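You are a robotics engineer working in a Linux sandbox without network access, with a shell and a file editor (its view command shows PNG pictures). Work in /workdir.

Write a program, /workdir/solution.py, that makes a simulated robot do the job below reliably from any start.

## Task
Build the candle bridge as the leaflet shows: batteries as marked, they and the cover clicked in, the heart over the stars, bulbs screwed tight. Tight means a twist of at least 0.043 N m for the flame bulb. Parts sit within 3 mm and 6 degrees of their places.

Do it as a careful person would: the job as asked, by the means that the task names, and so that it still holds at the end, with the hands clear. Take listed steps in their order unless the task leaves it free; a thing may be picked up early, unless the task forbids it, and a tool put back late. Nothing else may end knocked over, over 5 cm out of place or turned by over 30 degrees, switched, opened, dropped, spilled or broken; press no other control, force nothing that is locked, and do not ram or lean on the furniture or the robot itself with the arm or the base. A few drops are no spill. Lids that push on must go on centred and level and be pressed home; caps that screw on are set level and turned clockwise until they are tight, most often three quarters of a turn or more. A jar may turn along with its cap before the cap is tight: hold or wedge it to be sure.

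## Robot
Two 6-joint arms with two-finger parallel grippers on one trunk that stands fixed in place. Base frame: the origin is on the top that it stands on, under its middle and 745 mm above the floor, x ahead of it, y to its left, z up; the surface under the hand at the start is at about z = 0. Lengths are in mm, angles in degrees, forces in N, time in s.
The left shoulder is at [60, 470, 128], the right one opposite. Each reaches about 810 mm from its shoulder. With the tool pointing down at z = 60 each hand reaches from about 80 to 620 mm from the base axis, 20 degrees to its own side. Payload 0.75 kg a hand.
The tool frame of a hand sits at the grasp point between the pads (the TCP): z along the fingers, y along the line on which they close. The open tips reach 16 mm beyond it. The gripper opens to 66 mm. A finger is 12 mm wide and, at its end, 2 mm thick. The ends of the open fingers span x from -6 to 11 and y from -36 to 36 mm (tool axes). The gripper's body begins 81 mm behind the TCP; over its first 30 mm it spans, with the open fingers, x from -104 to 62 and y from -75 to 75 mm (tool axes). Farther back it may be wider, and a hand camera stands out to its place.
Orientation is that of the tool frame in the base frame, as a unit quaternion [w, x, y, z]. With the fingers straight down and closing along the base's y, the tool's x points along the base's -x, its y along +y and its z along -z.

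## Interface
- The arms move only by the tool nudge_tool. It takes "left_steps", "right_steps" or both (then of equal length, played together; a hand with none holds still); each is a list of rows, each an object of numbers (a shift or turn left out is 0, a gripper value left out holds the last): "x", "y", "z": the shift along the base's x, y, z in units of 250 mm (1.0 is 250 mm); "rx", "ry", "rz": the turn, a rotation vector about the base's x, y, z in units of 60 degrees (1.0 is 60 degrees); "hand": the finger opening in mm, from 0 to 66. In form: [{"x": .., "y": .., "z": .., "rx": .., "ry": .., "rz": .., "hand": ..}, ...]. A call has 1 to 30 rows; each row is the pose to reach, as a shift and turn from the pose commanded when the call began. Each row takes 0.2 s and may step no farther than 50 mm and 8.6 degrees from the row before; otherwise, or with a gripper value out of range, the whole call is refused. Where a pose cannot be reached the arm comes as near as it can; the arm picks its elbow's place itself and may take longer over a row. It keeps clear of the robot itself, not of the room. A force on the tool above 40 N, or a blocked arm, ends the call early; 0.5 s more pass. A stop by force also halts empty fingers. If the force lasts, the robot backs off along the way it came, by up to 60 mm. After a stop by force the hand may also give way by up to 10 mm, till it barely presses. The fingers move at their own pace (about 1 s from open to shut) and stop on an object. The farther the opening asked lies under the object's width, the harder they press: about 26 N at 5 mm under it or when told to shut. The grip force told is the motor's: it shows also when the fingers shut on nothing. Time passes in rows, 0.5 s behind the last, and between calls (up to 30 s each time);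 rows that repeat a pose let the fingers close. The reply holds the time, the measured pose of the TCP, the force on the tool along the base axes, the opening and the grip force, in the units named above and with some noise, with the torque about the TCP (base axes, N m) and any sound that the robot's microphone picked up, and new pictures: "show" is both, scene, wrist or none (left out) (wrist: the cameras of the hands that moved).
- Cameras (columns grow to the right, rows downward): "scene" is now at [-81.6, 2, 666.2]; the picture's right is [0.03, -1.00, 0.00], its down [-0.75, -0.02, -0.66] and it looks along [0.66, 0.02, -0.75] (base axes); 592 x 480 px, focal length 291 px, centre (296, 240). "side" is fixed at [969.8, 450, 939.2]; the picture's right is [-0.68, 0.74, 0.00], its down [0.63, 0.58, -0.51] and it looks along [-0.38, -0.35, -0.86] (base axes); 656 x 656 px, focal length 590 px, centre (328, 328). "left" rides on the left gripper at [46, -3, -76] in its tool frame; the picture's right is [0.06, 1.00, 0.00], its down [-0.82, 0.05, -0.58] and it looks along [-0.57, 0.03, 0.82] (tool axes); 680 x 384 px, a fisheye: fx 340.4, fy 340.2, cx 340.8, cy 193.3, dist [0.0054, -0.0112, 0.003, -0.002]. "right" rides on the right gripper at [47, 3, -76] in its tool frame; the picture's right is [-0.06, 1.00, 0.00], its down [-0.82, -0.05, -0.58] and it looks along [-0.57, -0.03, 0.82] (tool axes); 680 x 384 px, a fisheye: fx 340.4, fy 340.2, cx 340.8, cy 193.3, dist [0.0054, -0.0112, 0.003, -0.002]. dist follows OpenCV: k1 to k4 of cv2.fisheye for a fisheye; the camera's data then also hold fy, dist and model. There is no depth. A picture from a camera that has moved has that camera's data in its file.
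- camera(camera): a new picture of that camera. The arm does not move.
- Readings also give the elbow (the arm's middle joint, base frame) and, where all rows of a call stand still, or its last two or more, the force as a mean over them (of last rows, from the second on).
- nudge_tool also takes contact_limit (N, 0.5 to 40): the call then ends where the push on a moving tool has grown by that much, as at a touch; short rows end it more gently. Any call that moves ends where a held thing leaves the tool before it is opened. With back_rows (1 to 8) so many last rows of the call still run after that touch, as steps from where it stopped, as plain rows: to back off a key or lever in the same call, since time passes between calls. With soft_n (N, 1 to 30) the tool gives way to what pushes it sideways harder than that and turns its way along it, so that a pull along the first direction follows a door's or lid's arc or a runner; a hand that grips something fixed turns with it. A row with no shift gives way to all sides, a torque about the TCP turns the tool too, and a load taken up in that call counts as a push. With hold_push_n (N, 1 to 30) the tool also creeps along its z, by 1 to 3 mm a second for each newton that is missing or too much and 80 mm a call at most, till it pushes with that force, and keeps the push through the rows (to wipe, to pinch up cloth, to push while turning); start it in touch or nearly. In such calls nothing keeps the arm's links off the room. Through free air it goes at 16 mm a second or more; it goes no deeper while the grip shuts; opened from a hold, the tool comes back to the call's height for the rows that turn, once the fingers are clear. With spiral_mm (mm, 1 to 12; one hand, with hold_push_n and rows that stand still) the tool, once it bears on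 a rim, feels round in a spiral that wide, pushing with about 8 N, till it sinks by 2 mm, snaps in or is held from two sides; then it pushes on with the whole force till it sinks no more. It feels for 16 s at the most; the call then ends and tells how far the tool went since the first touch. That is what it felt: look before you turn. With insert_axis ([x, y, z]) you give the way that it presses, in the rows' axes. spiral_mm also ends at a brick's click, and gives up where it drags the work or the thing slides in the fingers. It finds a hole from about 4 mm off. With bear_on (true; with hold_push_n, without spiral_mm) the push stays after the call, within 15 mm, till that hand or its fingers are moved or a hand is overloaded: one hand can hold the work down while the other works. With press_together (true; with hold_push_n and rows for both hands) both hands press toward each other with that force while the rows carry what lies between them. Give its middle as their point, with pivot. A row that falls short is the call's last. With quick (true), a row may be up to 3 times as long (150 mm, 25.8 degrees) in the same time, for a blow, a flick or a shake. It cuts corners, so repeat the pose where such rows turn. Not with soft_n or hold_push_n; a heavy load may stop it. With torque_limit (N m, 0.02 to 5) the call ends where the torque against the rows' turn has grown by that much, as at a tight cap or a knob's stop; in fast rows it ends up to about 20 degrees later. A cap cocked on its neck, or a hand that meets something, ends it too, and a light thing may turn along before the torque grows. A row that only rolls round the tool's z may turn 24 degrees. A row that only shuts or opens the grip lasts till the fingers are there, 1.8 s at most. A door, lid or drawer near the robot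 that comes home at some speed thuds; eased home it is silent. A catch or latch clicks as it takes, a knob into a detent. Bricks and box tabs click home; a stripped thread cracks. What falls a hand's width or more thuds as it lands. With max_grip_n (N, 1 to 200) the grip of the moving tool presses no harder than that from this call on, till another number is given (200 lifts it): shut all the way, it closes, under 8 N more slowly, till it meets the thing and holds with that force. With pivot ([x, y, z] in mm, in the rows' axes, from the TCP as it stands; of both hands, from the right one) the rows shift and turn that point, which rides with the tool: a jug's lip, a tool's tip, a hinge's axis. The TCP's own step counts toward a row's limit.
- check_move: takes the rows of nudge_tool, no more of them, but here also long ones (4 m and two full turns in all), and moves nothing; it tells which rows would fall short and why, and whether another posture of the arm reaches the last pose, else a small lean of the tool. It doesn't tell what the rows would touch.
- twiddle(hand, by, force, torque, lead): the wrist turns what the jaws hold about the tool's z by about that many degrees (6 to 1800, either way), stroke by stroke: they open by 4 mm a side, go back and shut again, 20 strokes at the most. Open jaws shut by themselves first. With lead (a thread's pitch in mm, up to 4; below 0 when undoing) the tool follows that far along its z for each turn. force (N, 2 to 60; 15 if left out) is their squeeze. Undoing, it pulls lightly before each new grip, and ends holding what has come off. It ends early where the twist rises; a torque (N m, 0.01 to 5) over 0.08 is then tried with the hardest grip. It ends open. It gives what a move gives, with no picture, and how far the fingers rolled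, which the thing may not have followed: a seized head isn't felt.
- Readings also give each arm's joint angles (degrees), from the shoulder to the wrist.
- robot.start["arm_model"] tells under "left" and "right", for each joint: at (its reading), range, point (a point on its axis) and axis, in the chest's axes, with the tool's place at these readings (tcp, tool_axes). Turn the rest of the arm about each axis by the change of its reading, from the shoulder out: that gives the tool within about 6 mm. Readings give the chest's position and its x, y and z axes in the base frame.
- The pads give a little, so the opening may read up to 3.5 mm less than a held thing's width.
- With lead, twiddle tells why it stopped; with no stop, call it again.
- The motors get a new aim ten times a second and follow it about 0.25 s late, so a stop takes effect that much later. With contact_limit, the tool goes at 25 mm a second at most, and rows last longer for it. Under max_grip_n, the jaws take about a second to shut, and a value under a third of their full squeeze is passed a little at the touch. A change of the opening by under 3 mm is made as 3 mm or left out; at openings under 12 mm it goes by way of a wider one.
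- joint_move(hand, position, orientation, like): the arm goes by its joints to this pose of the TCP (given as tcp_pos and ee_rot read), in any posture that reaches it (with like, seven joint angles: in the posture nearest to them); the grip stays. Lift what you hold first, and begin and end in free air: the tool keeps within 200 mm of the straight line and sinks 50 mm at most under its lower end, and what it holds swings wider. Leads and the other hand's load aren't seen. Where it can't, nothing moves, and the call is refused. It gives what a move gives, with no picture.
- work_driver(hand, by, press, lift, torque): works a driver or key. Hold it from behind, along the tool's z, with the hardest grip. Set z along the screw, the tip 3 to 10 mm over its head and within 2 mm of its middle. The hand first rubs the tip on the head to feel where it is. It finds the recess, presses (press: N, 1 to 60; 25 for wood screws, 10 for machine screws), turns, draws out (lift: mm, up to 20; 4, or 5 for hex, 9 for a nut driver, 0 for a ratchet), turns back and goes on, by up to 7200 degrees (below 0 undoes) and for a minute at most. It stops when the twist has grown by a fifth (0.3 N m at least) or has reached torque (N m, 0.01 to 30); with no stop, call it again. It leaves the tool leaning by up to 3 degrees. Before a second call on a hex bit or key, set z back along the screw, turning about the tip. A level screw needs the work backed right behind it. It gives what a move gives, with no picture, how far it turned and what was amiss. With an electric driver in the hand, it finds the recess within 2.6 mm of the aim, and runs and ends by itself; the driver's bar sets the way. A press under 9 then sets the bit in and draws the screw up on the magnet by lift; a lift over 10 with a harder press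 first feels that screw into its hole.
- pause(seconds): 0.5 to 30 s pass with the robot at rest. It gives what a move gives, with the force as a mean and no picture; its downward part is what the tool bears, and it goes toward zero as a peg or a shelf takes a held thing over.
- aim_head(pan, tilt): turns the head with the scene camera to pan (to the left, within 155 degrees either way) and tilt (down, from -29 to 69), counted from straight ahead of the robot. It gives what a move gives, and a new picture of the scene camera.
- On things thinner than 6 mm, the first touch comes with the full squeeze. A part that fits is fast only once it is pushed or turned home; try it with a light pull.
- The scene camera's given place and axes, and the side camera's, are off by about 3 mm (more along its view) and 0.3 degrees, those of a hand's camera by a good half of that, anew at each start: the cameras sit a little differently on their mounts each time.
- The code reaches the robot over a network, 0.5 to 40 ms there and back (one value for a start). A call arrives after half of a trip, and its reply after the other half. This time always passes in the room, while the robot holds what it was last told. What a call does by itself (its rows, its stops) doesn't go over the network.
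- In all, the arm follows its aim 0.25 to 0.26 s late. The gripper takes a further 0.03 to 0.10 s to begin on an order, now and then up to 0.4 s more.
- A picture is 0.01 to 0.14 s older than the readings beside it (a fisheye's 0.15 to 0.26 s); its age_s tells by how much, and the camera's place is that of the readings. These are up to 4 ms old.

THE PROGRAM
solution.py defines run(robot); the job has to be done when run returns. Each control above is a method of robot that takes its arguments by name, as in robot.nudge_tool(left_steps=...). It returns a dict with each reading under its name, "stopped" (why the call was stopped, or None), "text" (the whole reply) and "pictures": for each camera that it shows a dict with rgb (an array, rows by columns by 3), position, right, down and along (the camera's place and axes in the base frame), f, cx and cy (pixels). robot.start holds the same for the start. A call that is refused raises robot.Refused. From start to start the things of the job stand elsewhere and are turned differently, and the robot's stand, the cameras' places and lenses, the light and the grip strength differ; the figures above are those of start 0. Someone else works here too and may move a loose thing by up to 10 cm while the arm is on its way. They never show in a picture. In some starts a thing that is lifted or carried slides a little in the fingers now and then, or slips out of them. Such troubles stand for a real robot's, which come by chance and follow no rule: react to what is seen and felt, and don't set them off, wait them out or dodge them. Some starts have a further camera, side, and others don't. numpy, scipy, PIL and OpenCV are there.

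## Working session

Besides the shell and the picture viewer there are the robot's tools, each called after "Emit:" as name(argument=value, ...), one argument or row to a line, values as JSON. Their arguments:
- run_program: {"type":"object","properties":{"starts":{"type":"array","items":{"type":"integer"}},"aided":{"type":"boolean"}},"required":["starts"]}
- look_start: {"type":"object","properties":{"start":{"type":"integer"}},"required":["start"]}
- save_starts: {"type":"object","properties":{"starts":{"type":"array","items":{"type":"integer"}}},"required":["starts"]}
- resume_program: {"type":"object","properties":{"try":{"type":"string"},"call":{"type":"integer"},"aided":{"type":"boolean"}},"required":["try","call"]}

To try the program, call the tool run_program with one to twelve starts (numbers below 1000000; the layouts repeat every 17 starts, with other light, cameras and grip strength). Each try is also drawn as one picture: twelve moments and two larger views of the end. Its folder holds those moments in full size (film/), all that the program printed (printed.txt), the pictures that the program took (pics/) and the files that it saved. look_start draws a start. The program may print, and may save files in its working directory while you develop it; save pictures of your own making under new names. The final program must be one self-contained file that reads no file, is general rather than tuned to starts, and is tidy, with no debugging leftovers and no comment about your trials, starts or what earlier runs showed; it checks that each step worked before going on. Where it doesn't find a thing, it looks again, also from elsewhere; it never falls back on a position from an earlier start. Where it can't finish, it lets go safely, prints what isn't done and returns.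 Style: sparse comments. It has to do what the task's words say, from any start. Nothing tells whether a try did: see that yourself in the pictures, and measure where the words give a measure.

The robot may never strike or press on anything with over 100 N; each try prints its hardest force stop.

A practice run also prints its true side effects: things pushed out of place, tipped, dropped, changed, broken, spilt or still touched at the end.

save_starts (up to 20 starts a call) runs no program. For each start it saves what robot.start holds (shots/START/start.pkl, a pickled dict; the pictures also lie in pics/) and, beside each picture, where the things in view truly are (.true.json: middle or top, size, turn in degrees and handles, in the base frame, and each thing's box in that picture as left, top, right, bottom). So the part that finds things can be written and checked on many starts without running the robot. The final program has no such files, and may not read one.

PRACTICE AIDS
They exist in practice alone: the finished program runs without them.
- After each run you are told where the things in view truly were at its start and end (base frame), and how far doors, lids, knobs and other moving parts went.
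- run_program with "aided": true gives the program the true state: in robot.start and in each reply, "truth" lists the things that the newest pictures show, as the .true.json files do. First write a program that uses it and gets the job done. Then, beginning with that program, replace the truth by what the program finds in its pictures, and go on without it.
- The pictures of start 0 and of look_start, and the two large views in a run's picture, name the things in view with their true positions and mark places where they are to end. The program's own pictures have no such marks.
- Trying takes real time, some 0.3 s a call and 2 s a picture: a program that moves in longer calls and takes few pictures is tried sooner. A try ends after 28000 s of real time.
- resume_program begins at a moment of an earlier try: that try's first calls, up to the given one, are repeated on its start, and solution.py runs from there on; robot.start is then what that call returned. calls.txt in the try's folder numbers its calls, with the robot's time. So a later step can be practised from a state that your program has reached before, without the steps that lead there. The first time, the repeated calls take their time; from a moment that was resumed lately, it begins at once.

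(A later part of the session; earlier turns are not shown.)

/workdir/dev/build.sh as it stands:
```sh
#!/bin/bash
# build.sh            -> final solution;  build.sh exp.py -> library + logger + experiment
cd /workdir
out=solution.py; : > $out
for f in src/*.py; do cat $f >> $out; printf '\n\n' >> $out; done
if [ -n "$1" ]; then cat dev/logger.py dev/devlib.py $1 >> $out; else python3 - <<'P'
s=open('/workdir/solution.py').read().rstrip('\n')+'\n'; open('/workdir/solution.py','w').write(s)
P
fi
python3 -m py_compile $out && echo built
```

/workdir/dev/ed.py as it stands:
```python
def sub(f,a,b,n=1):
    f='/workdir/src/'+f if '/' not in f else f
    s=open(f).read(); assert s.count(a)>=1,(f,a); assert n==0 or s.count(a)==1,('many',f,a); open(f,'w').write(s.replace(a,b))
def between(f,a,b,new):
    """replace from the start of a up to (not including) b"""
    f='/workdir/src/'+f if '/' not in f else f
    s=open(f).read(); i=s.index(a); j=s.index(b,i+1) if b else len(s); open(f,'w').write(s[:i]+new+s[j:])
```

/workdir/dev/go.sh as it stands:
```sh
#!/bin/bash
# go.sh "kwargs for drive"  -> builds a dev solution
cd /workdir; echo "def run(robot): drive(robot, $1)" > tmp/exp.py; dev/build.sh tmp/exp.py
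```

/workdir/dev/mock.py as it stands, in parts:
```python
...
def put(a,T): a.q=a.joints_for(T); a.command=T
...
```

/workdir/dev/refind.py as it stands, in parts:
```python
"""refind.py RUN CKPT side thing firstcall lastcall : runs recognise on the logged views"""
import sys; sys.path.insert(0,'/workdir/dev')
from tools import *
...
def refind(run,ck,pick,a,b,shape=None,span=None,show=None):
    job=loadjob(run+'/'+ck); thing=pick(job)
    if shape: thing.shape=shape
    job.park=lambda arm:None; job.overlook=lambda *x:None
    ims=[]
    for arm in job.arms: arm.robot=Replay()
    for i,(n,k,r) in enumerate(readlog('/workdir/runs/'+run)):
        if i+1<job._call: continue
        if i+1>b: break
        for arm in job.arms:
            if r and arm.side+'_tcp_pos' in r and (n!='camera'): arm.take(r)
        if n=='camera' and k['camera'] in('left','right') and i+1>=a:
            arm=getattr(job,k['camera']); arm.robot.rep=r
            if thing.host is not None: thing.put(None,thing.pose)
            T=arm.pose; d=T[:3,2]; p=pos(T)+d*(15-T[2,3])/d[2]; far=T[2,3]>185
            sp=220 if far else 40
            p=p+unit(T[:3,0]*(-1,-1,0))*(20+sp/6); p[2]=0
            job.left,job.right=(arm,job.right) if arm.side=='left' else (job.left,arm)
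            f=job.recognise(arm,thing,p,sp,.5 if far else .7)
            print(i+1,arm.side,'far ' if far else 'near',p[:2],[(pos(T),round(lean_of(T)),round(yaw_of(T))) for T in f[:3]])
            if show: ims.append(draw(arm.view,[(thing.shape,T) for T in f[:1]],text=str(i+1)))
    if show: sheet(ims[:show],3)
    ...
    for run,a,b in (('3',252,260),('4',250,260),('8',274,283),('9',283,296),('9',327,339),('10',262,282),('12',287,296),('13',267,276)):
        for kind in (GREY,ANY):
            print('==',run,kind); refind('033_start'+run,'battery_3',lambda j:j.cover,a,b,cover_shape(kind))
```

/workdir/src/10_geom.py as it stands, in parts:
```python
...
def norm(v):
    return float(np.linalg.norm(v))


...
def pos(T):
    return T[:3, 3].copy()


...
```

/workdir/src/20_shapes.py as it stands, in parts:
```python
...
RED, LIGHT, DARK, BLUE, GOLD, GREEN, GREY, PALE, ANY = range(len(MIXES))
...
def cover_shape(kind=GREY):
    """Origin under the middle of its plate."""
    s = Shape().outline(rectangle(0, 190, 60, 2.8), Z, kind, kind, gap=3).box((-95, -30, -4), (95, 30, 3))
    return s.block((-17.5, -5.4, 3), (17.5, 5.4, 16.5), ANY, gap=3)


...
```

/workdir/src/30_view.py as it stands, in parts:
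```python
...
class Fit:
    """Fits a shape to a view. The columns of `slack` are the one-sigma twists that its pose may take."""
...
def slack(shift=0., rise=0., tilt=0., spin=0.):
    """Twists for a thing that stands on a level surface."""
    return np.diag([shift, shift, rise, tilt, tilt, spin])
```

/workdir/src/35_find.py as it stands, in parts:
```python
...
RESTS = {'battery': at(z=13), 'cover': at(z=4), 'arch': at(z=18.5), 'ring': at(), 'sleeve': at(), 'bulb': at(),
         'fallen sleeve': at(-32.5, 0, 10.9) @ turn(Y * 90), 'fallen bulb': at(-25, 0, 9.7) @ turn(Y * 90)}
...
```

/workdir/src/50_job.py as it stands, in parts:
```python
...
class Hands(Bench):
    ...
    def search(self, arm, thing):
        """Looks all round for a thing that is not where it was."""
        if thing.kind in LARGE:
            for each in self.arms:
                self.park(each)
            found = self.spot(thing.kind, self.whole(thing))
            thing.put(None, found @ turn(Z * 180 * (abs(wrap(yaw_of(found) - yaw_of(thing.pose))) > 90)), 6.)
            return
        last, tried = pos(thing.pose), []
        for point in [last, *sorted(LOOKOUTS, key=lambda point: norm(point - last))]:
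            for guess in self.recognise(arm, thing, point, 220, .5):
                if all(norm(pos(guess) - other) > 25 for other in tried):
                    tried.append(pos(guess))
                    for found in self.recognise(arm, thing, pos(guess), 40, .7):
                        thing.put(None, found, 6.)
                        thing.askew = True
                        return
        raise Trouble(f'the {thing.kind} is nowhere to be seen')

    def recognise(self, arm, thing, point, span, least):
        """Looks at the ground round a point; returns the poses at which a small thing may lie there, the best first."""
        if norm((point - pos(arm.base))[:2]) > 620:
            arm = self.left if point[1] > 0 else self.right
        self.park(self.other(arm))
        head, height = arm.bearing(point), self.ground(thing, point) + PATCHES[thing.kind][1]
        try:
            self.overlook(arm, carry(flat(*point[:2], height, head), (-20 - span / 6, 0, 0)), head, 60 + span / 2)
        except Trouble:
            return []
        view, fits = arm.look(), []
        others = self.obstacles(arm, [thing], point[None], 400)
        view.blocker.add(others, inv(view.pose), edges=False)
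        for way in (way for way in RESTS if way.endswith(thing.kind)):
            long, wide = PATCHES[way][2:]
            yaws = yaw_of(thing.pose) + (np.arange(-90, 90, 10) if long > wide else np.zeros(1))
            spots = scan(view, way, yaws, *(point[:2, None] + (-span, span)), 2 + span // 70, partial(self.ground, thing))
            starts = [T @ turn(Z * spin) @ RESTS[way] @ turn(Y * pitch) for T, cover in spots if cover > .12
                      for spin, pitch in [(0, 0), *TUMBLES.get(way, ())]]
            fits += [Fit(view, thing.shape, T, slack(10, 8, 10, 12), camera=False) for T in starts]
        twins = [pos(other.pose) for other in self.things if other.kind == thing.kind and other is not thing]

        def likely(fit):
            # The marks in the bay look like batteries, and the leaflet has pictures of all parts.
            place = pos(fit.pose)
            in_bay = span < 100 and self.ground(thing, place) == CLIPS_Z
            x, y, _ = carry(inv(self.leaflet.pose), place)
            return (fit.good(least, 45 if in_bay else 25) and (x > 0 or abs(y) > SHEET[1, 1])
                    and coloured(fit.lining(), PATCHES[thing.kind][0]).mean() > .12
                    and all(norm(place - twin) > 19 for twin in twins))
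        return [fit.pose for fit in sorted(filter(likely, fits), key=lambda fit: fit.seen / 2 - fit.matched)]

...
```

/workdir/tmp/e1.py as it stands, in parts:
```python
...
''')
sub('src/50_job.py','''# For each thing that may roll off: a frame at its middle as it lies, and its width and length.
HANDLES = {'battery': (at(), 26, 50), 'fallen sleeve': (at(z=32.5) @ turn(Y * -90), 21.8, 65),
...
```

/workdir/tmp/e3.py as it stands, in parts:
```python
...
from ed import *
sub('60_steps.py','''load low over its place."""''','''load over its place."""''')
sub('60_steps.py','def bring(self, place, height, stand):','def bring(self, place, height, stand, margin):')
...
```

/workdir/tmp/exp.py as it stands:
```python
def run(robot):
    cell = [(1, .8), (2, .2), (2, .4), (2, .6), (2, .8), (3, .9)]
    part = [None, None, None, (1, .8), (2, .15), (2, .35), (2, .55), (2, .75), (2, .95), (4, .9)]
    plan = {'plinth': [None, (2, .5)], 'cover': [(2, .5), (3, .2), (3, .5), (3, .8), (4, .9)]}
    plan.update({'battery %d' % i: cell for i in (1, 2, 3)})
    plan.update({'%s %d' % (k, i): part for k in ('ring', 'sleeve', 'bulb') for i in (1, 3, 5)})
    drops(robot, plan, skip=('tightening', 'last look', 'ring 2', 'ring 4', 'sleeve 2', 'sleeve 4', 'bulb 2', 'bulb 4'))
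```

```bash
cd /workdir; cat > tmp/e.py <<'E'
import sys; sys.path.insert(0,'/workdir/dev')
from ed import *
sub('60_steps.py','''            cover.shape = cover_shape(ANY if cover.lost or cover.askew else GREY)
''','')
sub('50_job.py','''            for guess in self.recognise(arm, thing, point, 220, .5):
                if all(norm(pos(guess) - other) > 25 for other in tried):
                    tried.append(pos(guess))
                    for found in self.recognise(arm, thing, pos(guess), 40, .7):
                        thing.put(None, found, 6.)
                        thing.askew = True
                        return
''','''            for guess in (pos(fit.pose) for fit in self.recognise(arm, thing, point, 220, .5)):
                if all(norm(guess - other) > 25 for other in tried):
                    tried.append(guess)
                    for fit in self.recognise(arm, thing, guess, 40, .7):
                        thing.put(None, fit.pose, 6.)
                        thing.shape, thing.askew = fit.shape, True
                        return
''')
sub('50_job.py','''returns the poses at which a small thing may lie there, the best first."""''','''returns the fits of a small thing that may lie there, the best first."""''')
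sub('50_job.py','''        for way in (way for way in RESTS if way.endswith(thing.kind)):
''','''        shapes = (cover_shape(GREY), cover_shape(ANY)) if thing.kind == 'cover' else (thing.shape,)
        for way in (way for way in RESTS if way.endswith(thing.kind)):
''')
sub('50_job.py','''[Fit(view, thing.shape, T, slack(10, 8, 10, 12), camera=False) for T in starts]''','''[Fit(view, shape, T, slack(10, 8, 10, 12), camera=False) for T in starts for shape in shapes]''')
sub('50_job.py','''        return [fit.pose for fit in sorted(filter(likely, fits), key=lambda fit: fit.seen / 2 - fit.matched)]''','''        return sorted(filter(likely, fits), key=lambda fit: fit.seen / 2 - fit.matched)''')
sub('/workdir/dev/refind.py','f=job.recognise(arm,thing,p,sp,.5 if far else .7)','ff=job.recognise(arm,thing,p,sp,.5 if far else .7); f=[x.pose for x in ff]')
sub('/workdir/dev/refind.py','for T in f[:3]])','+(x.matched,x.seen) for T,x in zip(f[:3],ff)])')
sub('/workdir/dev/refind.py','for kind in (GREY,ANY)','for kind in (GREY,)')
sub('/workdir/dev/refind.py','if i+1>b: break','if i>b: break')
E
python tmp/e.py; python dev/refind.py 2>&1 | sed 's/array//g' | cut -c1-200; python dev/mock.py 0,4 -q 2>&1 | cut -c1-900
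```

```text
== 3 6
259 right far  [ 464.  -160.9] [(([ 470.1, -191. ,   11.6]), 3, -170, 136, 161), (([ 418.8, -200.1,   10. ]), 3, -170, 74, 117)]
261 right near [ 476.2 -191.7] [(([ 472.6, -189.8,   12. ]), 1, -170, 128, 163), (([ 468.5, -190.6,   12.7]), 2, -170, 120, 161)]
== 4 6
259 right far  [331.8  55.6] [(([327.7,  52.4,  43.3]), 0, -94, 176, 190), (([319.4, -62.7,  60.2]), 9, 87, 64, 84), (([314.8, -11.2,  66.9]), 5, -95, 83, 129)]
261 right near [322.   74.8] [(([320.2,  76.7,  74.8]), 0, 86, 136, 177)]
== 8 6
282 right far  [ 466.7 -154.6] [(([ 479.2, -202.4,   10.8]), 6, 171, 131, 144), (([ 479.2, -202.4,   10.6]), 6, 171, 110, 144), (([ 446.3, -197.5,    8. ]), 6, 171, 96, 133)]
284 right near [ 481.8 -201.9] [(([ 482.3, -201.7,    8.6]), 5, 172, 134, 165), (([ 475.6, -201.3,   10.1]), 5, 171, 118, 159)]
== 9 6
283 right near [ 433.9 -248.8] []
288 right near [ 445.2 -251.9] []
292 right far  [ 465.1 -250.5] [(([ 511.8, -280.5,    2.8]), 0, 178, 172, 180), (([ 512. , -280.6,    2.1]), 1, 178, 171, 180), (([ 511.7, -280.5,    3.2]), 0, 178, 148, 180)]
295 right near [ 513.1 -279.9] []
297 right near [ 472.7 -277.1] [(([ 509.4, -280. ,    4.1]), 1, 177, 81, 87), (([ 508.5, -280.2,    4.7]), 1, 177, 81, 88)]
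== 9 6
338 right far  [ 436.5 -161.3] [(([ 444. , -221.1,    7.5]), 3, 172, 122, 135), (([ 444.2, -221.4,    8.9]), 2, 172, 110, 135), (([ 492.1, -227.9,    8.6]), 1, 172, 80, 126)]
340 right near [ 447.5 -221.1] [(([ 446.1, -220.4,    6.3]), 2, 173, 132, 166), (([ 442.5, -220.6,    7.9]), 1, 172, 127, 162), (([ 446.7, -220.4,    6. ]), 3, 173, 125, 165)]
== 10 6
271 right far  [438.6 -92.4] [(([ 453. , -134. ,    9.8]), 10, 172, 136, 160), (([ 421.5, -129.6,   10.4]), 5, 172, 98, 132), (([ 497.9, -140.4,   10.5]), 4, 172, 88, 124)]
273 right far  [442.1 -62.8] [(([ 455.6, -134.9,   14.8]), 3, 172, 127, 142), (([ 417.3, -129.5,   14.2]), 2, 172, 82, 122), (([ 455.6, -135. ,   14.5]), 3, 172, 90, 142)]
275 right near [ 457.2 -132.9] [(([ 453.3, -135.9,   19.5]), 1, 172, 130, 151), (([ 451.5, -134.7,   17.6]), 2, 171, 129, 154)]
277 right far  [ 442.9 -194.5] [(([ 453.6, -136. ,   18.2]), 1, 172, 174, 184), (([ 455.6, -134.5,   14.5]), 1, 172, 138, 183), (([ 420.7, -126. ,    7.3]), 4, 172, 94, 144)]
279 right far  [301.1 -61.6] [(([ 454.2, -136.6,   18.8]), 3, 173, 87, 111), (([ 454.7, -136.6,   17.8]), 3, 173, 80, 111), (([ 504.8, -143. ,    2.5]), 18, 172, 63, 88)]
281 right near [ 495.7 -139.5] [(([ 455.2, -133.9,   16.4]), 1, 172, 133, 151)]
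283 right near [554.6 -83.6] []
== 12 6
295 right far  [ 462.  -165.5] [(([ 488.8, -227. ,    6.2]), 2, -176, 125, 148), (([ 488.8, -227. ,    6.5]), 2, -176, 125, 148), (([ 452.9, -229.4,    6.5]), 3, -176, 92, 136)]
297 right near [ 491.5 -224.4] [(([ 485. , -224.6,    5.3]), 3, -177, 130, 162), (([ 485.1, -224.5,    5. ]), 3, -177, 128, 162)]
== 13 6
275 right far  [ 466.2 -151.1] [(([ 488.8, -208.2,    8.8]), 0, 179, 117, 133), (([ 488.8, -208.1,    8.5]), 1, 179, 115, 133), (([ 448.2, -207.5,    9.8]), 2, 179, 85, 122)]
277 right near [ 490.5 -209.4] [(([ 486.3, -206.8,    7.5]), 5, 178, 123, 166), (([ 491. , -206.3,    5.6]), 5, 179, 124, 169), (([ 490.6, -206.9,    7.1]), 5, 179, 122, 169)]
=== layout 0
 | plinth: carry_ 22 | cell 1: postur [0, 0]; battery z 94.0 c 25.0 | cell 2: postur [0, 8]; battery z 92.0 c 16.0 | cell 3: postur [0, 24]; battery z 92.0 c 18.0 | cover: postur [0, 8]; fit_co -12; cover z 125.0 c 27.0; cover z 125.0 c 15.0 | arch: postur [0, 18]; arch z 248.0 c 13.0 | ring 5: easies (-70, 0); take_p 0; thread -70; thread 62 | ring 1: easies (-86, 26); take_p 0; thread -86; thread 22 | ring 4: easies (-70, 0); take_p 0; thread -70; thread 62 | ring 2: easies (-78, 16); take_p 0; thread -78; thread 35 | ring 3: easies (-70, 10); take_p 0; thread -70; thread 62 | sleeve 5: easies (-70, 0); take_p 0; thread -70; thread 62 | sleeve 1: easies (-78, 30); take_p 0; thread -78; thread 35 | sleeve 4: easies (-70, 0); take_p 0; thread -70; thread 62 | sleeve 2: easies (-78, 22); take_p 0; thread -78; thread 50 | sleeve 3: easies (-70, 16); take_p 0; thread -70; thread 62 | bulb 5
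=== layout 4
 | plinth: draw_p (18, 0); carry_ 10 | cell 1: postur [0, 0]; battery z 91.0 c 17.0 | cell 2: postur [0, 8]; battery z 92.0 c 20.0 | cell 3: postur [0, 24]; battery z 92.0 c 17.0 | cover: postur [0, 10]; fit_co -12; cover z 125.0 c 27.0; cover z 125.0 c 13.0 | arch: postur [180, -18]; arch z 247.0 c 13.0 | ring 5: easies (-70, 0); take_p 0; thread -70; thread 62 | ring 1: easies (-86, 26); take_p 0; thread -86; thread 22 | ring 4: easies (-70, 0); take_p 0; thread -70; thread 62 | ring 2: easies (-78, 16); take_p 0; thread -78; thread 35 | ring 3: easies (-70, 10); take_p 0; thread -70; thread 62 | sleeve 5: easies (-70, 0); take_p 0; thread -70; thread 62 | sleeve 1: easies (-70, 28); take_p 0; thread -70; thread 35 | sleeve 4: easies (-70, 0); take_p 0; thread -70; thread 62 | sleeve 2: easies (-78, 22); take_p 0; thread -78; thread 35 | sleeve 3: easies (-70, 16); take_p 0; thread -70
```

```bash
cd /workdir; dev/go.sh ""; mkdir -p old/src_034; cp src/* old/src_034/
```

```text
built
```

Emit:
run_program(
  starts=[51,52,53,54,55,56,57,58,59,60,61,62],
)

```text
start 51: the program ran to its end; ended at 2454 s after 1369 calls; force stops 0; side effects: none; picture: runs/034_start51/film.png
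truly, at the start (base frame, mm): candle plinth middle [472.0, 70.0, 21.0], turned 94.0 degrees; stepped arch middle [475.0, -346.0, 101.0], turned -179.0 degrees; drip ring middle [590.0, 308.0, 10.0], turned 90.0 degrees; candle sleeve middle [590.0, 383.0, 37.0], turned 90.0 degrees; drip ring middle [526.0, 308.0, 10.0], turned 90.0 degrees; candle sleeve middle [526.0, 383.0, 37.0], turned 90.0 degrees; drip ring middle [462.0, 309.0, 10.0], turned 90.0 degrees; candle sleeve middle [462.0, 384.0, 37.0], turned 90.0 degrees; drip ring middle [398.0, 309.0, 10.0], turned 90.0 degrees; candle sleeve middle [398.0, 384.0, 37.0], turned 90.0 degrees; drip ring middle [334.0, 309.0, 10.0], turned 90.0 degrees; candle sleeve middle [334.0, 384.0, 37.0], turned 90.0 degrees; blue battery middle [589.0, -185.0, 17.0], turned 91.0 degrees; blue battery middle [519.0, -185.0, 17.0], turned 91.0 degrees; blue battery middle [449.0, -186.0, 17.0], turned 91.0 degrees; battery cover middle [474.0, -269.0, 15.0], turned -179.0 degrees
truly, at the end (base frame, mm): candle plinth middle [330.0, 48.0, 21.0], turned 84.0 degrees; stepped arch middle [330.0, 48.0, 121.0], turned 84.0 degrees; drip ring middle [330.0, 49.0, 153.0], turned 20.0 degrees; candle sleeve middle [331.0, 49.0, 183.0], turned 24.0 degrees; drip ring middle [324.0, -11.0, 118.0], turned 12.0 degrees; candle sleeve middle [324.0, -11.0, 148.0], turned 18.0 degrees; drip ring middle [337.0, 108.0, 118.0], turned 22.0 degrees; candle sleeve middle [337.0, 108.0, 148.0], turned 22.0 degrees; drip ring middle [318.0, -71.0, 83.0], turned 5.0 degrees; candle sleeve middle [318.0, -71.0, 113.0], turned 3.0 degrees; drip ring middle [343.0, 167.0, 83.0], turned 20.0 degrees; candle sleeve middle [342.0, 168.0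, 113.0], turned 24.0 degrees; blue battery middle [336.0, 108.0, 21.0], turned 84.0 degrees; blue battery middle [330.0, 48.0, 21.0], turned 84.0 degrees; blue battery middle [324.0, -13.0, 21.0], turned 84.0 degrees; battery cover middle [330.0, 48.0, 48.0], turned 84.0 degrees
DONE 1369

start 52: the program ran to its end; ended at 2446 s after 1398 calls; force stops 0; side effects: none; picture: runs/034_start52/film.png
truly, at the start (base frame, mm): candle plinth middle [429.0, 76.0, 21.0], turned 103.0 degrees; stepped arch middle [487.0, -345.0, 101.0], turned -178.0 degrees; drip ring middle [598.0, 320.0, 10.0], turned 90.0 degrees; candle sleeve middle [598.0, 395.0, 37.0], turned 90.0 degrees; drip ring middle [534.0, 320.0, 10.0], turned 90.0 degrees; candle sleeve middle [534.0, 395.0, 37.0], turned 90.0 degrees; drip ring middle [470.0, 320.0, 10.0], turned 90.0 degrees; candle sleeve middle [470.0, 395.0, 37.0], turned 90.0 degrees; drip ring middle [406.0, 320.0, 10.0], turned 90.0 degrees; candle sleeve middle [406.0, 395.0, 37.0], turned 90.0 degrees; drip ring middle [342.0, 320.0, 10.0], turned 90.0 degrees; candle sleeve middle [342.0, 395.0, 37.0], turned 90.0 degrees; blue battery middle [597.0, -180.0, 17.0], turned 92.0 degrees; blue battery middle [527.0, -183.0, 17.0], turned 92.0 degrees; blue battery middle [457.0, -186.0, 17.0], turned 92.0 degrees; battery cover middle [484.0, -268.0, 15.0], turned -178.0 degrees
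truly, at the end (base frame, mm): candle plinth middle [329.0, 50.0, 21.0], turned 90.0 degrees; stepped arch middle [329.0, 50.0, 121.0], turned 90.0 degrees; drip ring middle [329.0, 51.0, 153.0], turned 19.0 degrees; candle sleeve middle [329.0, 50.0, 183.0], turned 26.0 degrees; drip ring middle [329.0, -9.0, 118.0], turned 20.0 degrees; candle sleeve middle [329.0, -9.0, 148.0], turned 21.0 degrees; drip ring middle [329.0, 110.0, 118.0], turned 20.0 degrees; candle sleeve middle [329.0, 111.0, 148.0], turned 18.0 degrees; drip ring middle [329.0, -69.0, 83.0], turned 11.0 degrees; candle sleeve middle [329.0, -70.0, 113.0], turned 26.0 degrees; drip ring middle [328.0, 171.0, 83.0], turned 20.0 degrees; candle sleeve middle [328.0, 170.0, 113.0], turned 10.0 degrees; blue battery middle [329.0, 111.0, 21.0], turned 90.0 degrees; blue battery middle [329.0, 50.0, 21.0], turned 90.0 degrees; blue battery middle [329.0, -11.0, 21.0], turned 90.0 degrees; battery cover middle [329.0, 50.0, 48.0], turned 90.0 degrees
DONE 1398

start 53: the program ran to its end; ended at 2540 s after 1472 calls; force stops 0; side effects: none; picture: runs/034_start53/film.png
truly, at the start (base frame, mm): candle plinth middle [479.0, 62.0, 21.0], turned 93.0 degrees; stepped arch middle [478.0, -337.0, 101.0], turned -180.0 degrees; drip ring middle [598.0, 320.0, 10.0], turned 90.0 degrees; candle sleeve middle [598.0, 395.0, 37.0], turned 90.0 degrees; drip ring middle [534.0, 320.0, 10.0], turned 90.0 degrees; candle sleeve middle [534.0, 395.0, 37.0], turned 90.0 degrees; drip ring middle [470.0, 320.0, 10.0], turned 90.0 degrees; candle sleeve middle [470.0, 395.0, 37.0], turned 90.0 degrees; drip ring middle [406.0, 320.0, 10.0], turned 90.0 degrees; candle sleeve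 middle [406.0, 395.0, 37.0], turned 90.0 degrees; drip ring middle [342.0, 320.0, 10.0], turned 90.0 degrees; candle sleeve middle [342.0, 395.0, 37.0], turned 90.0 degrees; blue battery middle [594.0, -177.0, 17.0], turned 90.0 degrees; blue battery middle [524.0, -177.0, 17.0], turned 90.0 degrees; blue battery middle [454.0, -177.0, 17.0], turned 90.0 degrees; battery cover middle [478.0, -260.0, 15.0], turned -180.0 degrees
truly, at the end (base frame, mm): candle plinth middle [327.0, 54.0, 21.0], turned 90.0 degrees; stepped arch middle [327.0, 54.0, 121.0], turned 89.0 degrees; drip ring middle [327.0, 55.0, 153.0], turned 20.0 degrees; candle sleeve middle [328.0, 55.0, 183.0], turned 20.0 degrees; drip ring middle [326.0, -5.0, 118.0], turned 12.0 degrees; candle sleeve middle [326.0, -5.0, 148.0], turned 3.0 degrees; drip ring middle [327.0, 115.0, 118.0], turned 19.0 degrees; candle sleeve middle [327.0, 115.0, 148.0], turned 18.0 degrees; drip ring middle [326.0, -66.0, 83.0], turned 12.0 degrees; candle sleeve middle [326.0, -65.0, 113.0], turned 21.0 degrees; drip ring middle [328.0, 174.0, 83.0], turned 20.0 degrees; candle sleeve middle [328.0, 175.0, 113.0], turned 20.0 degrees; blue battery middle [328.0, 115.0, 21.0], turned 90.0 degrees; blue battery middle [327.0, 54.0, 21.0], turned 89.0 degrees; blue battery middle [327.0, -7.0, 21.0], turned 90.0 degrees; battery cover middle [327.0, 54.0, 48.0], turned 89.0 degrees
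cover: the cover slipped out
DONE 1472

start 54: the program ran to its end; ended at 2423 s after 1361 calls; force stops 0; side effects: none; picture: runs/034_start54/film.png
truly, at the start (base frame, mm): candle plinth middle [484.0, 70.0, 21.0], turned 92.0 degrees; stepped arch middle [477.0, -339.0, 101.0], turned -178.0 degrees; drip ring middle [613.0, 328.0, 10.0], turned 91.0 degrees; candle sleeve middle [611.0, 403.0, 37.0], turned 91.0 degrees; drip ring middle [549.0, 327.0, 10.0], turned 91.0 degrees; candle sleeve middle [547.0, 402.0, 37.0], turned 91.0 degrees; drip ring middle [485.0, 326.0, 10.0], turned 91.0 degrees; candle sleeve middle [483.0, 400.0, 37.0], turned 91.0 degrees; drip ring middle [421.0, 324.0, 10.0], turned 91.0 degrees; candle sleeve middle [419.0, 399.0, 37.0], turned 91.0 degrees; drip ring middle [357.0, 323.0, 10.0], turned 91.0 degrees; candle sleeve middle [355.0, 398.0, 37.0], turned 91.0 degrees; blue battery middle [587.0, -174.0, 17.0], turned 92.0 degrees; blue battery middle [517.0, -177.0, 17.0], turned 92.0 degrees; blue battery middle [447.0, -180.0, 17.0], turned 92.0 degrees; battery cover middle [474.0, -262.0, 15.0], turned -178.0 degrees
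truly, at the end (base frame, mm): candle plinth middle [317.0, 63.0, 21.0], turned 87.0 degrees; stepped arch middle [317.0, 63.0, 121.0], turned 86.0 degrees; drip ring middle [318.0, 64.0, 153.0], turned 13.0 degrees; candle sleeve middle [318.0, 64.0, 183.0], turned 22.0 degrees; drip ring middle [314.0, 4.0, 118.0], turned 13.0 degrees; candle sleeve middle [314.0, 4.0, 148.0], turned 10.0 degrees; drip ring middle [321.0, 124.0, 118.0], turned 22.0 degrees; candle sleeve middle [321.0, 124.0, 148.0], turned 27.0 degrees; drip ring middle [310.0, -56.0, 83.0], turned 5.0 degrees; candle sleeve middle [310.0, -56.0, 113.0], turned 12.0 degrees; drip ring middle [326.0, 184.0, 83.0], turned 21.0 degrees; candle sleeve middle [325.0, 184.0, 113.0], turned 20.0 degrees; blue battery middle [321.0, 124.0, 21.0], turned 87.0 degrees; blue battery middle [317.0, 63.0, 21.0], turned 86.0 degrees; blue battery middle [314.0, 2.0, 21.0], turned 87.0 degrees; battery cover middle [317.0, 63.0, 48.0], turned 86.0 degrees
DONE 1361

start 55: the program ran to its end; ended at 2474 s after 1434 calls; force stops 0; side effects: none; picture: runs/034_start55/film.png
truly, at the start (base frame, mm): candle plinth middle [507.0, 51.0, 21.0], turned 110.0 degrees; stepped arch middle [483.0, -353.0, 101.0], turned -177.0 degrees; drip ring middle [601.0, 304.0, 10.0], turned 89.0 degrees; candle sleeve middle [602.0, 379.0, 37.0], turned 89.0 degrees; drip ring middle [537.0, 305.0, 10.0], turned 89.0 degrees; candle sleeve middle [538.0, 380.0, 37.0], turned 89.0 degrees; drip ring middle [473.0, 307.0, 10.0], turned 89.0 degrees; candle sleeve middle [474.0, 382.0, 37.0], turned 89.0 degrees; drip ring middle [409.0, 308.0, 10.0], turned 89.0 degrees; candle sleeve middle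 [410.0, 383.0, 37.0], turned 89.0 degrees; drip ring middle [345.0, 309.0, 10.0], turned 89.0 degrees; candle sleeve middle [346.0, 384.0, 37.0], turned 89.0 degrees; blue battery middle [591.0, -187.0, 17.0], turned 93.0 degrees; blue battery middle [521.0, -191.0, 17.0], turned 93.0 degrees; blue battery middle [451.0, -194.0, 17.0], turned 93.0 degrees; battery cover middle [479.0, -276.0, 15.0], turned -177.0 degrees
truly, at the end (base frame, mm): candle plinth middle [330.0, 60.0, 21.0], turned 85.0 degrees; stepped arch middle [329.0, 60.0, 121.0], turned 85.0 degrees; drip ring middle [330.0, 60.0, 153.0], turned -28.0 degrees; candle sleeve middle [330.0, 60.0, 183.0], turned 23.0 degrees; drip ring middle [324.0, 1.0, 118.0], turned 12.0 degrees; candle sleeve middle [324.0, 1.0, 148.0], turned 9.0 degrees; drip ring middle [335.0, 121.0, 118.0], turned 63.0 degrees; candle sleeve middle [335.0, 121.0, 148.0], turned 22.0 degrees; drip ring middle [318.0, -58.0, 83.0], turned 14.0 degrees; candle sleeve middle [318.0, -59.0, 113.0], turned 15.0 degrees; drip ring middle [341.0, 181.0, 83.0], turned 21.0 degrees; candle sleeve middle [340.0, 181.0, 113.0], turned 22.0 degrees; blue battery middle [335.0, 121.0, 21.0], turned 85.0 degrees; blue battery middle [330.0, 60.0, 21.0], turned 85.0 degrees; blue battery middle [324.0, -1.0, 21.0], turned 85.0 degrees; battery cover middle [330.0, 60.0, 48.0], turned 85.0 degrees
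DONE 1434

start 56: the program ran to its end; ended at 2413 s after 1360 calls; force stops 0; side effects: none; picture: runs/034_start56/film.png
truly, at the start (base frame, mm): candle plinth middle [449.0, 59.0, 21.0], turned 79.0 degrees; stepped arch middle [491.0, -349.0, 101.0], turned -177.0 degrees; drip ring middle [611.0, 314.0, 10.0], turned 89.0 degrees; candle sleeve middle [613.0, 389.0, 37.0], turned 89.0 degrees; drip ring middle [547.0, 316.0, 10.0], turned 89.0 degrees; candle sleeve middle [549.0, 391.0, 37.0], turned 89.0 degrees; drip ring middle [483.0, 317.0, 10.0], turned 89.0 degrees; candle sleeve middle [485.0, 392.0, 37.0], turned 89.0 degrees; drip ring middle [419.0, 319.0, 10.0], turned 89.0 degrees; candle sleeve middle [421.0, 394.0, 37.0], turned 89.0 degrees; drip ring middle [355.0, 321.0, 10.0], turned 89.0 degrees; candle sleeve middle [357.0, 396.0, 37.0], turned 89.0 degrees; blue battery middle [597.0, -182.0, 17.0], turned 93.0 degrees; blue battery middle [527.0, -186.0, 17.0], turned 93.0 degrees; blue battery middle [457.0, -190.0, 17.0], turned 93.0 degrees; battery cover middle [486.0, -272.0, 15.0], turned -177.0 degrees
truly, at the end (base frame, mm): candle plinth middle [319.0, 55.0, 21.0], turned 87.0 degrees; stepped arch middle [318.0, 56.0, 121.0], turned 87.0 degrees; drip ring middle [318.0, 56.0, 153.0], turned 5.0 degrees; candle sleeve middle [319.0, 56.0, 183.0], turned 0.0 degrees; drip ring middle [315.0, -4.0, 118.0], turned 13.0 degrees; candle sleeve middle [315.0, -4.0, 148.0], turned 11.0 degrees; drip ring middle [321.0, 115.0, 118.0], turned 20.0 degrees; candle sleeve middle [321.0, 116.0, 148.0], turned 18.0 degrees; drip ring middle [313.0, -64.0, 83.0], turned -1.0 degrees; candle sleeve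 middle [313.0, -64.0, 113.0], turned 14.0 degrees; drip ring middle [324.0, 176.0, 83.0], turned 19.0 degrees; candle sleeve middle [324.0, 176.0, 113.0], turned 21.0 degrees; blue battery middle [322.0, 116.0, 21.0], turned 87.0 degrees; blue battery middle [319.0, 55.0, 21.0], turned 87.0 degrees; blue battery middle [316.0, -6.0, 21.0], turned 87.0 degrees; battery cover middle [319.0, 55.0, 48.0], turned 87.0 degrees
tightening bulb 3: the bulb is not in its socket
tightening bulb 3: the bulb is not in its socket
tightening bulb 3: the bulb is not in its socket
tightening bulb 3: the bulb is not in its socket
tightening bulb 3: the bulb is not in its socket
tightening bulb 3: the bulb is not in its socket
tightening bulb 3: the bulb is not in its socket
tightening bulb 3: the bulb is not in its socket
GAVE UP tightening bulb 3

start 57: the program ran to its end; ended at 334 s after 164 calls; force stops 0; side effects: none; picture: runs/034_start57/film.png
truly, at the start (base frame, mm): candle plinth middle [491.0, 79.0, 21.0], turned 98.0 degrees; stepped arch middle [484.0, -327.0, 101.0], turned 179.0 degrees; drip ring middle [603.0, 321.0, 10.0], turned 89.0 degrees; candle sleeve middle [603.0, 396.0, 37.0], turned 89.0 degrees; drip ring middle [539.0, 322.0, 10.0], turned 89.0 degrees; candle sleeve middle [539.0, 397.0, 37.0], turned 89.0 degrees; drip ring middle [475.0, 323.0, 10.0], turned 89.0 degrees; candle sleeve middle [475.0, 398.0, 37.0], turned 89.0 degrees; drip ring middle [411.0, 324.0, 10.0], turned 89.0 degrees; candle sleeve middle [411.0, 399.0, 37.0], turned 89.0 degrees; drip ring middle [347.0, 324.0, 10.0], turned 89.0 degrees; candle sleeve middle [347.0, 399.0, 37.0], turned 89.0 degrees; blue battery middle [603.0, -169.0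, 17.0], turned 89.0 degrees; blue battery middle [533.0, -168.0, 17.0], turned 89.0 degrees; blue battery middle [463.0, -167.0, 17.0], turned 89.0 degrees; battery cover middle [486.0, -250.0, 15.0], turned 179.0 degrees
truly, at the end (base frame, mm): candle plinth middle [328.0, 72.0, 21.0], turned 93.0 degrees; stepped arch middle [485.0, -327.0, 101.0], turned 179.0 degrees; drip ring middle [603.0, 321.0, 10.0], turned 89.0 degrees; candle sleeve middle [603.0, 396.0, 37.0], turned 89.0 degrees; drip ring middle [539.0, 322.0, 10.0], turned 89.0 degrees; candle sleeve middle [539.0, 397.0, 37.0], turned 89.0 degrees; drip ring middle [475.0, 323.0, 10.0], turned 89.0 degrees; candle sleeve middle [475.0, 398.0, 37.0], turned 89.0 degrees; drip ring middle [411.0, 324.0, 10.0], turned 89.0 degrees; candle sleeve middle [411.0, 399.0, 37.0], turned 89.0 degrees; drip ring middle [347.0, 324.0, 10.0], turned 89.0 degrees; candle sleeve middle [347.0, 399.0, 37.0], turned 89.0 degrees; blue battery middle [382.0, 98.0, 13.0], turned 81.0 degrees; blue battery middle [327.0, 72.0, 21.0], turned 93.0 degrees; blue battery middle [330.0, 11.0, 22.0], turned 93.0 degrees; battery cover middle [487.0, -250.0, 15.0], turned 179.0 degrees
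battery 3: the battery slipped out
battery 3: the battery lies where no hand gets at it
battery 3: no clear way for the right arm
battery 3: the battery lies where no hand gets at it
battery 3: the battery lies where no hand gets at it
battery 3: the battery lies where no hand gets at it
battery 3: the battery lies where no hand gets at it
battery 3: the battery lies where no hand gets at it
GAVE UP battery 3

start 58: the program ran to its end; ended at 2535 s after 1424 calls; force stops 0; side effects: none; picture: runs/034_start58/film.png
truly, at the start (base frame, mm): candle plinth middle [501.0, 65.0, 21.0], turned 90.0 degrees; stepped arch middle [470.0, -340.0, 101.0], turned -180.0 degrees; drip ring middle [602.0, 318.0, 10.0], turned 92.0 degrees; candle sleeve middle [599.0, 393.0, 37.0], turned 92.0 degrees; drip ring middle [538.0, 316.0, 10.0], turned 92.0 degrees; candle sleeve middle [535.0, 391.0, 37.0], turned 92.0 degrees; drip ring middle [474.0, 314.0, 10.0], turned 92.0 degrees; candle sleeve middle [471.0, 389.0, 37.0], turned 92.0 degrees; drip ring middle [410.0, 311.0, 10.0], turned 92.0 degrees; candle sleeve middle [407.0, 386.0, 37.0], turned 92.0 degrees; drip ring middle [346.0, 309.0, 10.0], turned 92.0 degrees; candle sleeve middle [343.0, 384.0, 37.0], turned 92.0 degrees; blue battery middle [586.0, -180.0, 17.0], turned 90.0 degrees; blue battery middle [516.0, -180.0, 17.0], turned 90.0 degrees; blue battery middle [446.0, -180.0, 17.0], turned 90.0 degrees; battery cover middle [470.0, -263.0, 15.0], turned -180.0 degrees
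truly, at the end (base frame, mm): candle plinth middle [318.0, 54.0, 21.0], turned 89.0 degrees; stepped arch middle [318.0, 55.0, 121.0], turned 89.0 degrees; drip ring middle [318.0, 55.0, 153.0], turned 12.0 degrees; candle sleeve middle [319.0, 54.0, 183.0], turned 2.0 degrees; drip ring middle [317.0, -5.0, 118.0], turned 6.0 degrees; candle sleeve middle [317.0, -5.0, 148.0], turned 4.0 degrees; drip ring middle [319.0, 115.0, 118.0], turned 19.0 degrees; candle sleeve middle [320.0, 115.0, 148.0], turned 19.0 degrees; drip ring middle [316.0, -65.0, 83.0], turned -2.0 degrees; candle sleeve middle [316.0, -65.0, 113.0], turned 7.0 degrees; drip ring middle [320.0, 175.0, 83.0], turned 20.0 degrees; candle sleeve middle [320.0, 175.0, 113.0], turned 22.0 degrees; blue battery middle [319.0, 115.0, 21.0], turned 89.0 degrees; blue battery middle [318.0, 54.0, 21.0], turned 89.0 degrees; blue battery middle [317.0, -7.0, 21.0], turned 89.0 degrees; battery cover middle [318.0, 54.0, 48.0], turned 89.0 degrees
DONE 1424

start 59: the program ran to its end; ended at 2683 s after 1541 calls; force stops 0; side effects: none; picture: runs/034_start59/film.png
truly, at the start (base frame, mm): candle plinth middle [436.0, 68.0, 21.0], turned 85.0 degrees; stepped arch middle [480.0, -335.0, 101.0], turned 178.0 degrees; drip ring middle [602.0, 313.0, 10.0], turned 87.0 degrees; candle sleeve middle [605.0, 387.0, 37.0], turned 87.0 degrees; drip ring middle [538.0, 315.0, 10.0], turned 87.0 degrees; candle sleeve middle [541.0, 390.0, 37.0], turned 87.0 degrees; drip ring middle [474.0, 318.0, 10.0], turned 87.0 degrees; candle sleeve middle [477.0, 393.0, 37.0], turned 87.0 degrees; drip ring middle [410.0, 321.0, 10.0], turned 87.0 degrees; candle sleeve middle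 [413.0, 396.0, 37.0], turned 87.0 degrees; drip ring middle [346.0, 324.0, 10.0], turned 87.0 degrees; candle sleeve middle [349.0, 399.0, 37.0], turned 87.0 degrees; blue battery middle [601.0, -178.0, 17.0], turned 88.0 degrees; blue battery middle [531.0, -176.0, 17.0], turned 88.0 degrees; blue battery middle [461.0, -174.0, 17.0], turned 88.0 degrees; battery cover middle [482.0, -258.0, 15.0], turned 178.0 degrees
truly, at the end (base frame, mm): candle plinth middle [299.0, 64.0, 21.0], turned 89.0 degrees; stepped arch middle [299.0, 64.0, 121.0], turned 89.0 degrees; drip ring middle [299.0, 65.0, 153.0], turned 10.0 degrees; candle sleeve middle [299.0, 64.0, 183.0], turned 9.0 degrees; drip ring middle [298.0, 5.0, 118.0], turned 11.0 degrees; candle sleeve middle [298.0, 5.0, 148.0], turned 13.0 degrees; drip ring middle [300.0, 125.0, 118.0], turned 19.0 degrees; candle sleeve middle [300.0, 124.0, 148.0], turned 25.0 degrees; drip ring middle [297.0, -55.0, 83.0], turned 11.0 degrees; candle sleeve middle [298.0, -55.0, 113.0], turned 10.0 degrees; drip ring middle [300.0, 185.0, 83.0], turned 20.0 degrees; candle sleeve middle [301.0, 185.0, 113.0], turned 19.0 degrees; blue battery middle [300.0, 125.0, 21.0], turned 89.0 degrees; blue battery middle [299.0, 64.0, 21.0], turned 89.0 degrees; blue battery middle [298.0, 3.0, 21.0], turned 89.0 degrees; battery cover middle [299.0, 64.0, 48.0], turned 89.0 degrees
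cover: missed the cover
cover: the cover did not click in
DONE 1541

start 60: the program ran to its end; ended at 2505 s after 1406 calls; force stops 0; side effects: none; picture: runs/034_start60/film.png
truly, at the start (base frame, mm): candle plinth middle [502.0, 78.0, 21.0], turned 85.0 degrees; stepped arch middle [464.0, -334.0, 101.0], turned 178.0 degrees; drip ring middle [602.0, 336.0, 10.0], turned 92.0 degrees; candle sleeve middle [599.0, 411.0, 37.0], turned 92.0 degrees; drip ring middle [538.0, 333.0, 10.0], turned 92.0 degrees; candle sleeve middle [535.0, 408.0, 37.0], turned 92.0 degrees; drip ring middle [474.0, 331.0, 10.0], turned 92.0 degrees; candle sleeve middle [471.0, 406.0, 37.0], turned 92.0 degrees; drip ring middle [410.0, 328.0, 10.0], turned 92.0 degrees; candle sleeve middle [407.0, 403.0, 37.0], turned 92.0 degrees; drip ring middle [346.0, 326.0, 10.0], turned 92.0 degrees; candle sleeve middle [343.0, 401.0, 37.0], turned 92.0 degrees; blue battery middle [586.0, -179.0, 17.0], turned 88.0 degrees; blue battery middle [516.0, -176.0, 17.0], turned 88.0 degrees; blue battery middle [446.0, -173.0, 17.0], turned 88.0 degrees; battery cover middle [467.0, -257.0, 15.0], turned 178.0 degrees
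truly, at the end (base frame, mm): candle plinth middle [294.0, 76.0, 21.0], turned 92.0 degrees; stepped arch middle [294.0, 76.0, 121.0], turned 92.0 degrees; drip ring middle [294.0, 77.0, 153.0], turned 12.0 degrees; candle sleeve middle [294.0, 76.0, 183.0], turned 13.0 degrees; drip ring middle [296.0, 17.0, 118.0], turned 60.0 degrees; candle sleeve middle [296.0, 17.0, 148.0], turned 11.0 degrees; drip ring middle [292.0, 137.0, 118.0], turned -25.0 degrees; candle sleeve middle [293.0, 137.0, 148.0], turned 18.0 degrees; drip ring middle [297.0, -43.0, 83.0], turned 28.0 degrees; candle sleeve middle [298.0, -43.0, 113.0], turned 10.0 degrees; drip ring middle [290.0, 197.0, 83.0], turned -24.0 degrees; candle sleeve middle [291.0, 197.0, 113.0], turned 18.0 degrees; blue battery middle [292.0, 137.0, 21.0], turned 91.0 degrees; blue battery middle [294.0, 76.0, 21.0], turned 92.0 degrees; blue battery middle [296.0, 15.0, 21.0], turned 92.0 degrees; battery cover middle [294.0, 76.0, 48.0], turned 92.0 degrees
DONE 1406

start 61: the program ran to its end; ended at 2417 s after 1368 calls; force stops 0; side effects: none; picture: runs/034_start61/film.png
truly, at the start (base frame, mm): candle plinth middle [423.0, 65.0, 21.0], turned 83.0 degrees; stepped arch middle [474.0, -346.0, 101.0], turned -178.0 degrees; drip ring middle [614.0, 331.0, 10.0], turned 94.0 degrees; candle sleeve middle [609.0, 406.0, 37.0], turned 94.0 degrees; drip ring middle [551.0, 326.0, 10.0], turned 94.0 degrees; candle sleeve middle [545.0, 401.0, 37.0], turned 94.0 degrees; drip ring middle [487.0, 321.0, 10.0], turned 94.0 degrees; candle sleeve middle [481.0, 396.0, 37.0], turned 94.0 degrees; drip ring middle [423.0, 317.0, 10.0], turned 94.0 degrees; candle sleeve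 middle [417.0, 391.0, 37.0], turned 94.0 degrees; drip ring middle [359.0, 312.0, 10.0], turned 94.0 degrees; candle sleeve middle [354.0, 387.0, 37.0], turned 94.0 degrees; blue battery middle [585.0, -182.0, 17.0], turned 92.0 degrees; blue battery middle [515.0, -184.0, 17.0], turned 92.0 degrees; blue battery middle [445.0, -187.0, 17.0], turned 92.0 degrees; battery cover middle [471.0, -269.0, 15.0], turned -178.0 degrees
truly, at the end (base frame, mm): candle plinth middle [310.0, 48.0, 21.0], turned 88.0 degrees; stepped arch middle [310.0, 48.0, 121.0], turned 88.0 degrees; drip ring middle [310.0, 49.0, 153.0], turned 11.0 degrees; candle sleeve middle [310.0, 49.0, 183.0], turned 18.0 degrees; drip ring middle [308.0, -11.0, 118.0], turned 2.0 degrees; candle sleeve middle [308.0, -11.0, 148.0], turned 13.0 degrees; drip ring middle [312.0, 109.0, 118.0], turned 19.0 degrees; candle sleeve middle [312.0, 109.0, 148.0], turned 6.0 degrees; drip ring middle [306.0, -71.0, 83.0], turned 2.0 degrees; candle sleeve middle [305.0, -71.0, 113.0], turned 7.0 degrees; drip ring middle [314.0, 169.0, 83.0], turned 18.0 degrees; candle sleeve middle [314.0, 169.0, 113.0], turned 19.0 degrees; blue battery middle [312.0, 109.0, 21.0], turned 88.0 degrees; blue battery middle [310.0, 48.0, 21.0], turned 88.0 degrees; blue battery middle [308.0, -13.0, 21.0], turned 89.0 degrees; battery cover middle [310.0, 48.0, 48.0], turned 88.0 degrees
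DONE 1368

start 62: the program ran to its end; ended at 2686 s after 1446 calls; force stops 0; side effects: none; picture: runs/034_start62/film.png
truly, at the start (base frame, mm): candle plinth middle [516.0, 80.0, 21.0], turned 92.0 degrees; stepped arch middle [470.0, -340.0, 101.0], turned -180.0 degrees; drip ring middle [606.0, 336.0, 10.0], turned 92.0 degrees; candle sleeve middle [604.0, 411.0, 37.0], turned 92.0 degrees; drip ring middle [542.0, 334.0, 10.0], turned 92.0 degrees; candle sleeve middle [540.0, 409.0, 37.0], turned 92.0 degrees; drip ring middle [478.0, 332.0, 10.0], turned 92.0 degrees; candle sleeve middle [476.0, 407.0, 37.0], turned 92.0 degrees; drip ring middle [414.0, 330.0, 10.0], turned 92.0 degrees; candle sleeve middle [412.0, 405.0, 37.0], turned 92.0 degrees; drip ring middle [350.0, 328.0, 10.0], turned 92.0 degrees; candle sleeve middle [348.0, 403.0, 37.0], turned 92.0 degrees; blue battery middle [586.0, -180.0, 17.0], turned 90.0 degrees; blue battery middle [516.0, -180.0, 17.0], turned 90.0 degrees; blue battery middle [446.0, -180.0, 17.0], turned 90.0 degrees; battery cover middle [470.0, -263.0, 15.0], turned -180.0 degrees
truly, at the end (base frame, mm): candle plinth middle [310.0, 82.0, 21.0], turned 91.0 degrees; stepped arch middle [310.0, 83.0, 121.0], turned 91.0 degrees; drip ring middle [309.0, 83.0, 153.0], turned 12.0 degrees; candle sleeve middle [310.0, 83.0, 183.0], turned 13.0 degrees; drip ring middle [311.0, 23.0, 118.0], turned 13.0 degrees; candle sleeve middle [311.0, 23.0, 148.0], turned 12.0 degrees; drip ring middle [309.0, 143.0, 118.0], turned 20.0 degrees; candle sleeve middle [309.0, 143.0, 148.0], turned 17.0 degrees; drip ring middle [312.0, -37.0, 83.0], turned 14.0 degrees; candle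 sleeve middle [312.0, -37.0, 113.0], turned 10.0 degrees; drip ring middle [308.0, 203.0, 83.0], turned 21.0 degrees; candle sleeve middle [308.0, 203.0, 113.0], turned 20.0 degrees; blue battery middle [309.0, 143.0, 21.0], turned 91.0 degrees; blue battery middle [310.0, 82.0, 21.0], turned 91.0 degrees; blue battery middle [311.0, 21.0, 21.0], turned 91.0 degrees; battery cover middle [310.0, 82.0, 48.0], turned 91.0 degrees
plinth: the plinth is not where it was
battery 1: the battery slipped out
DONE 1446
```

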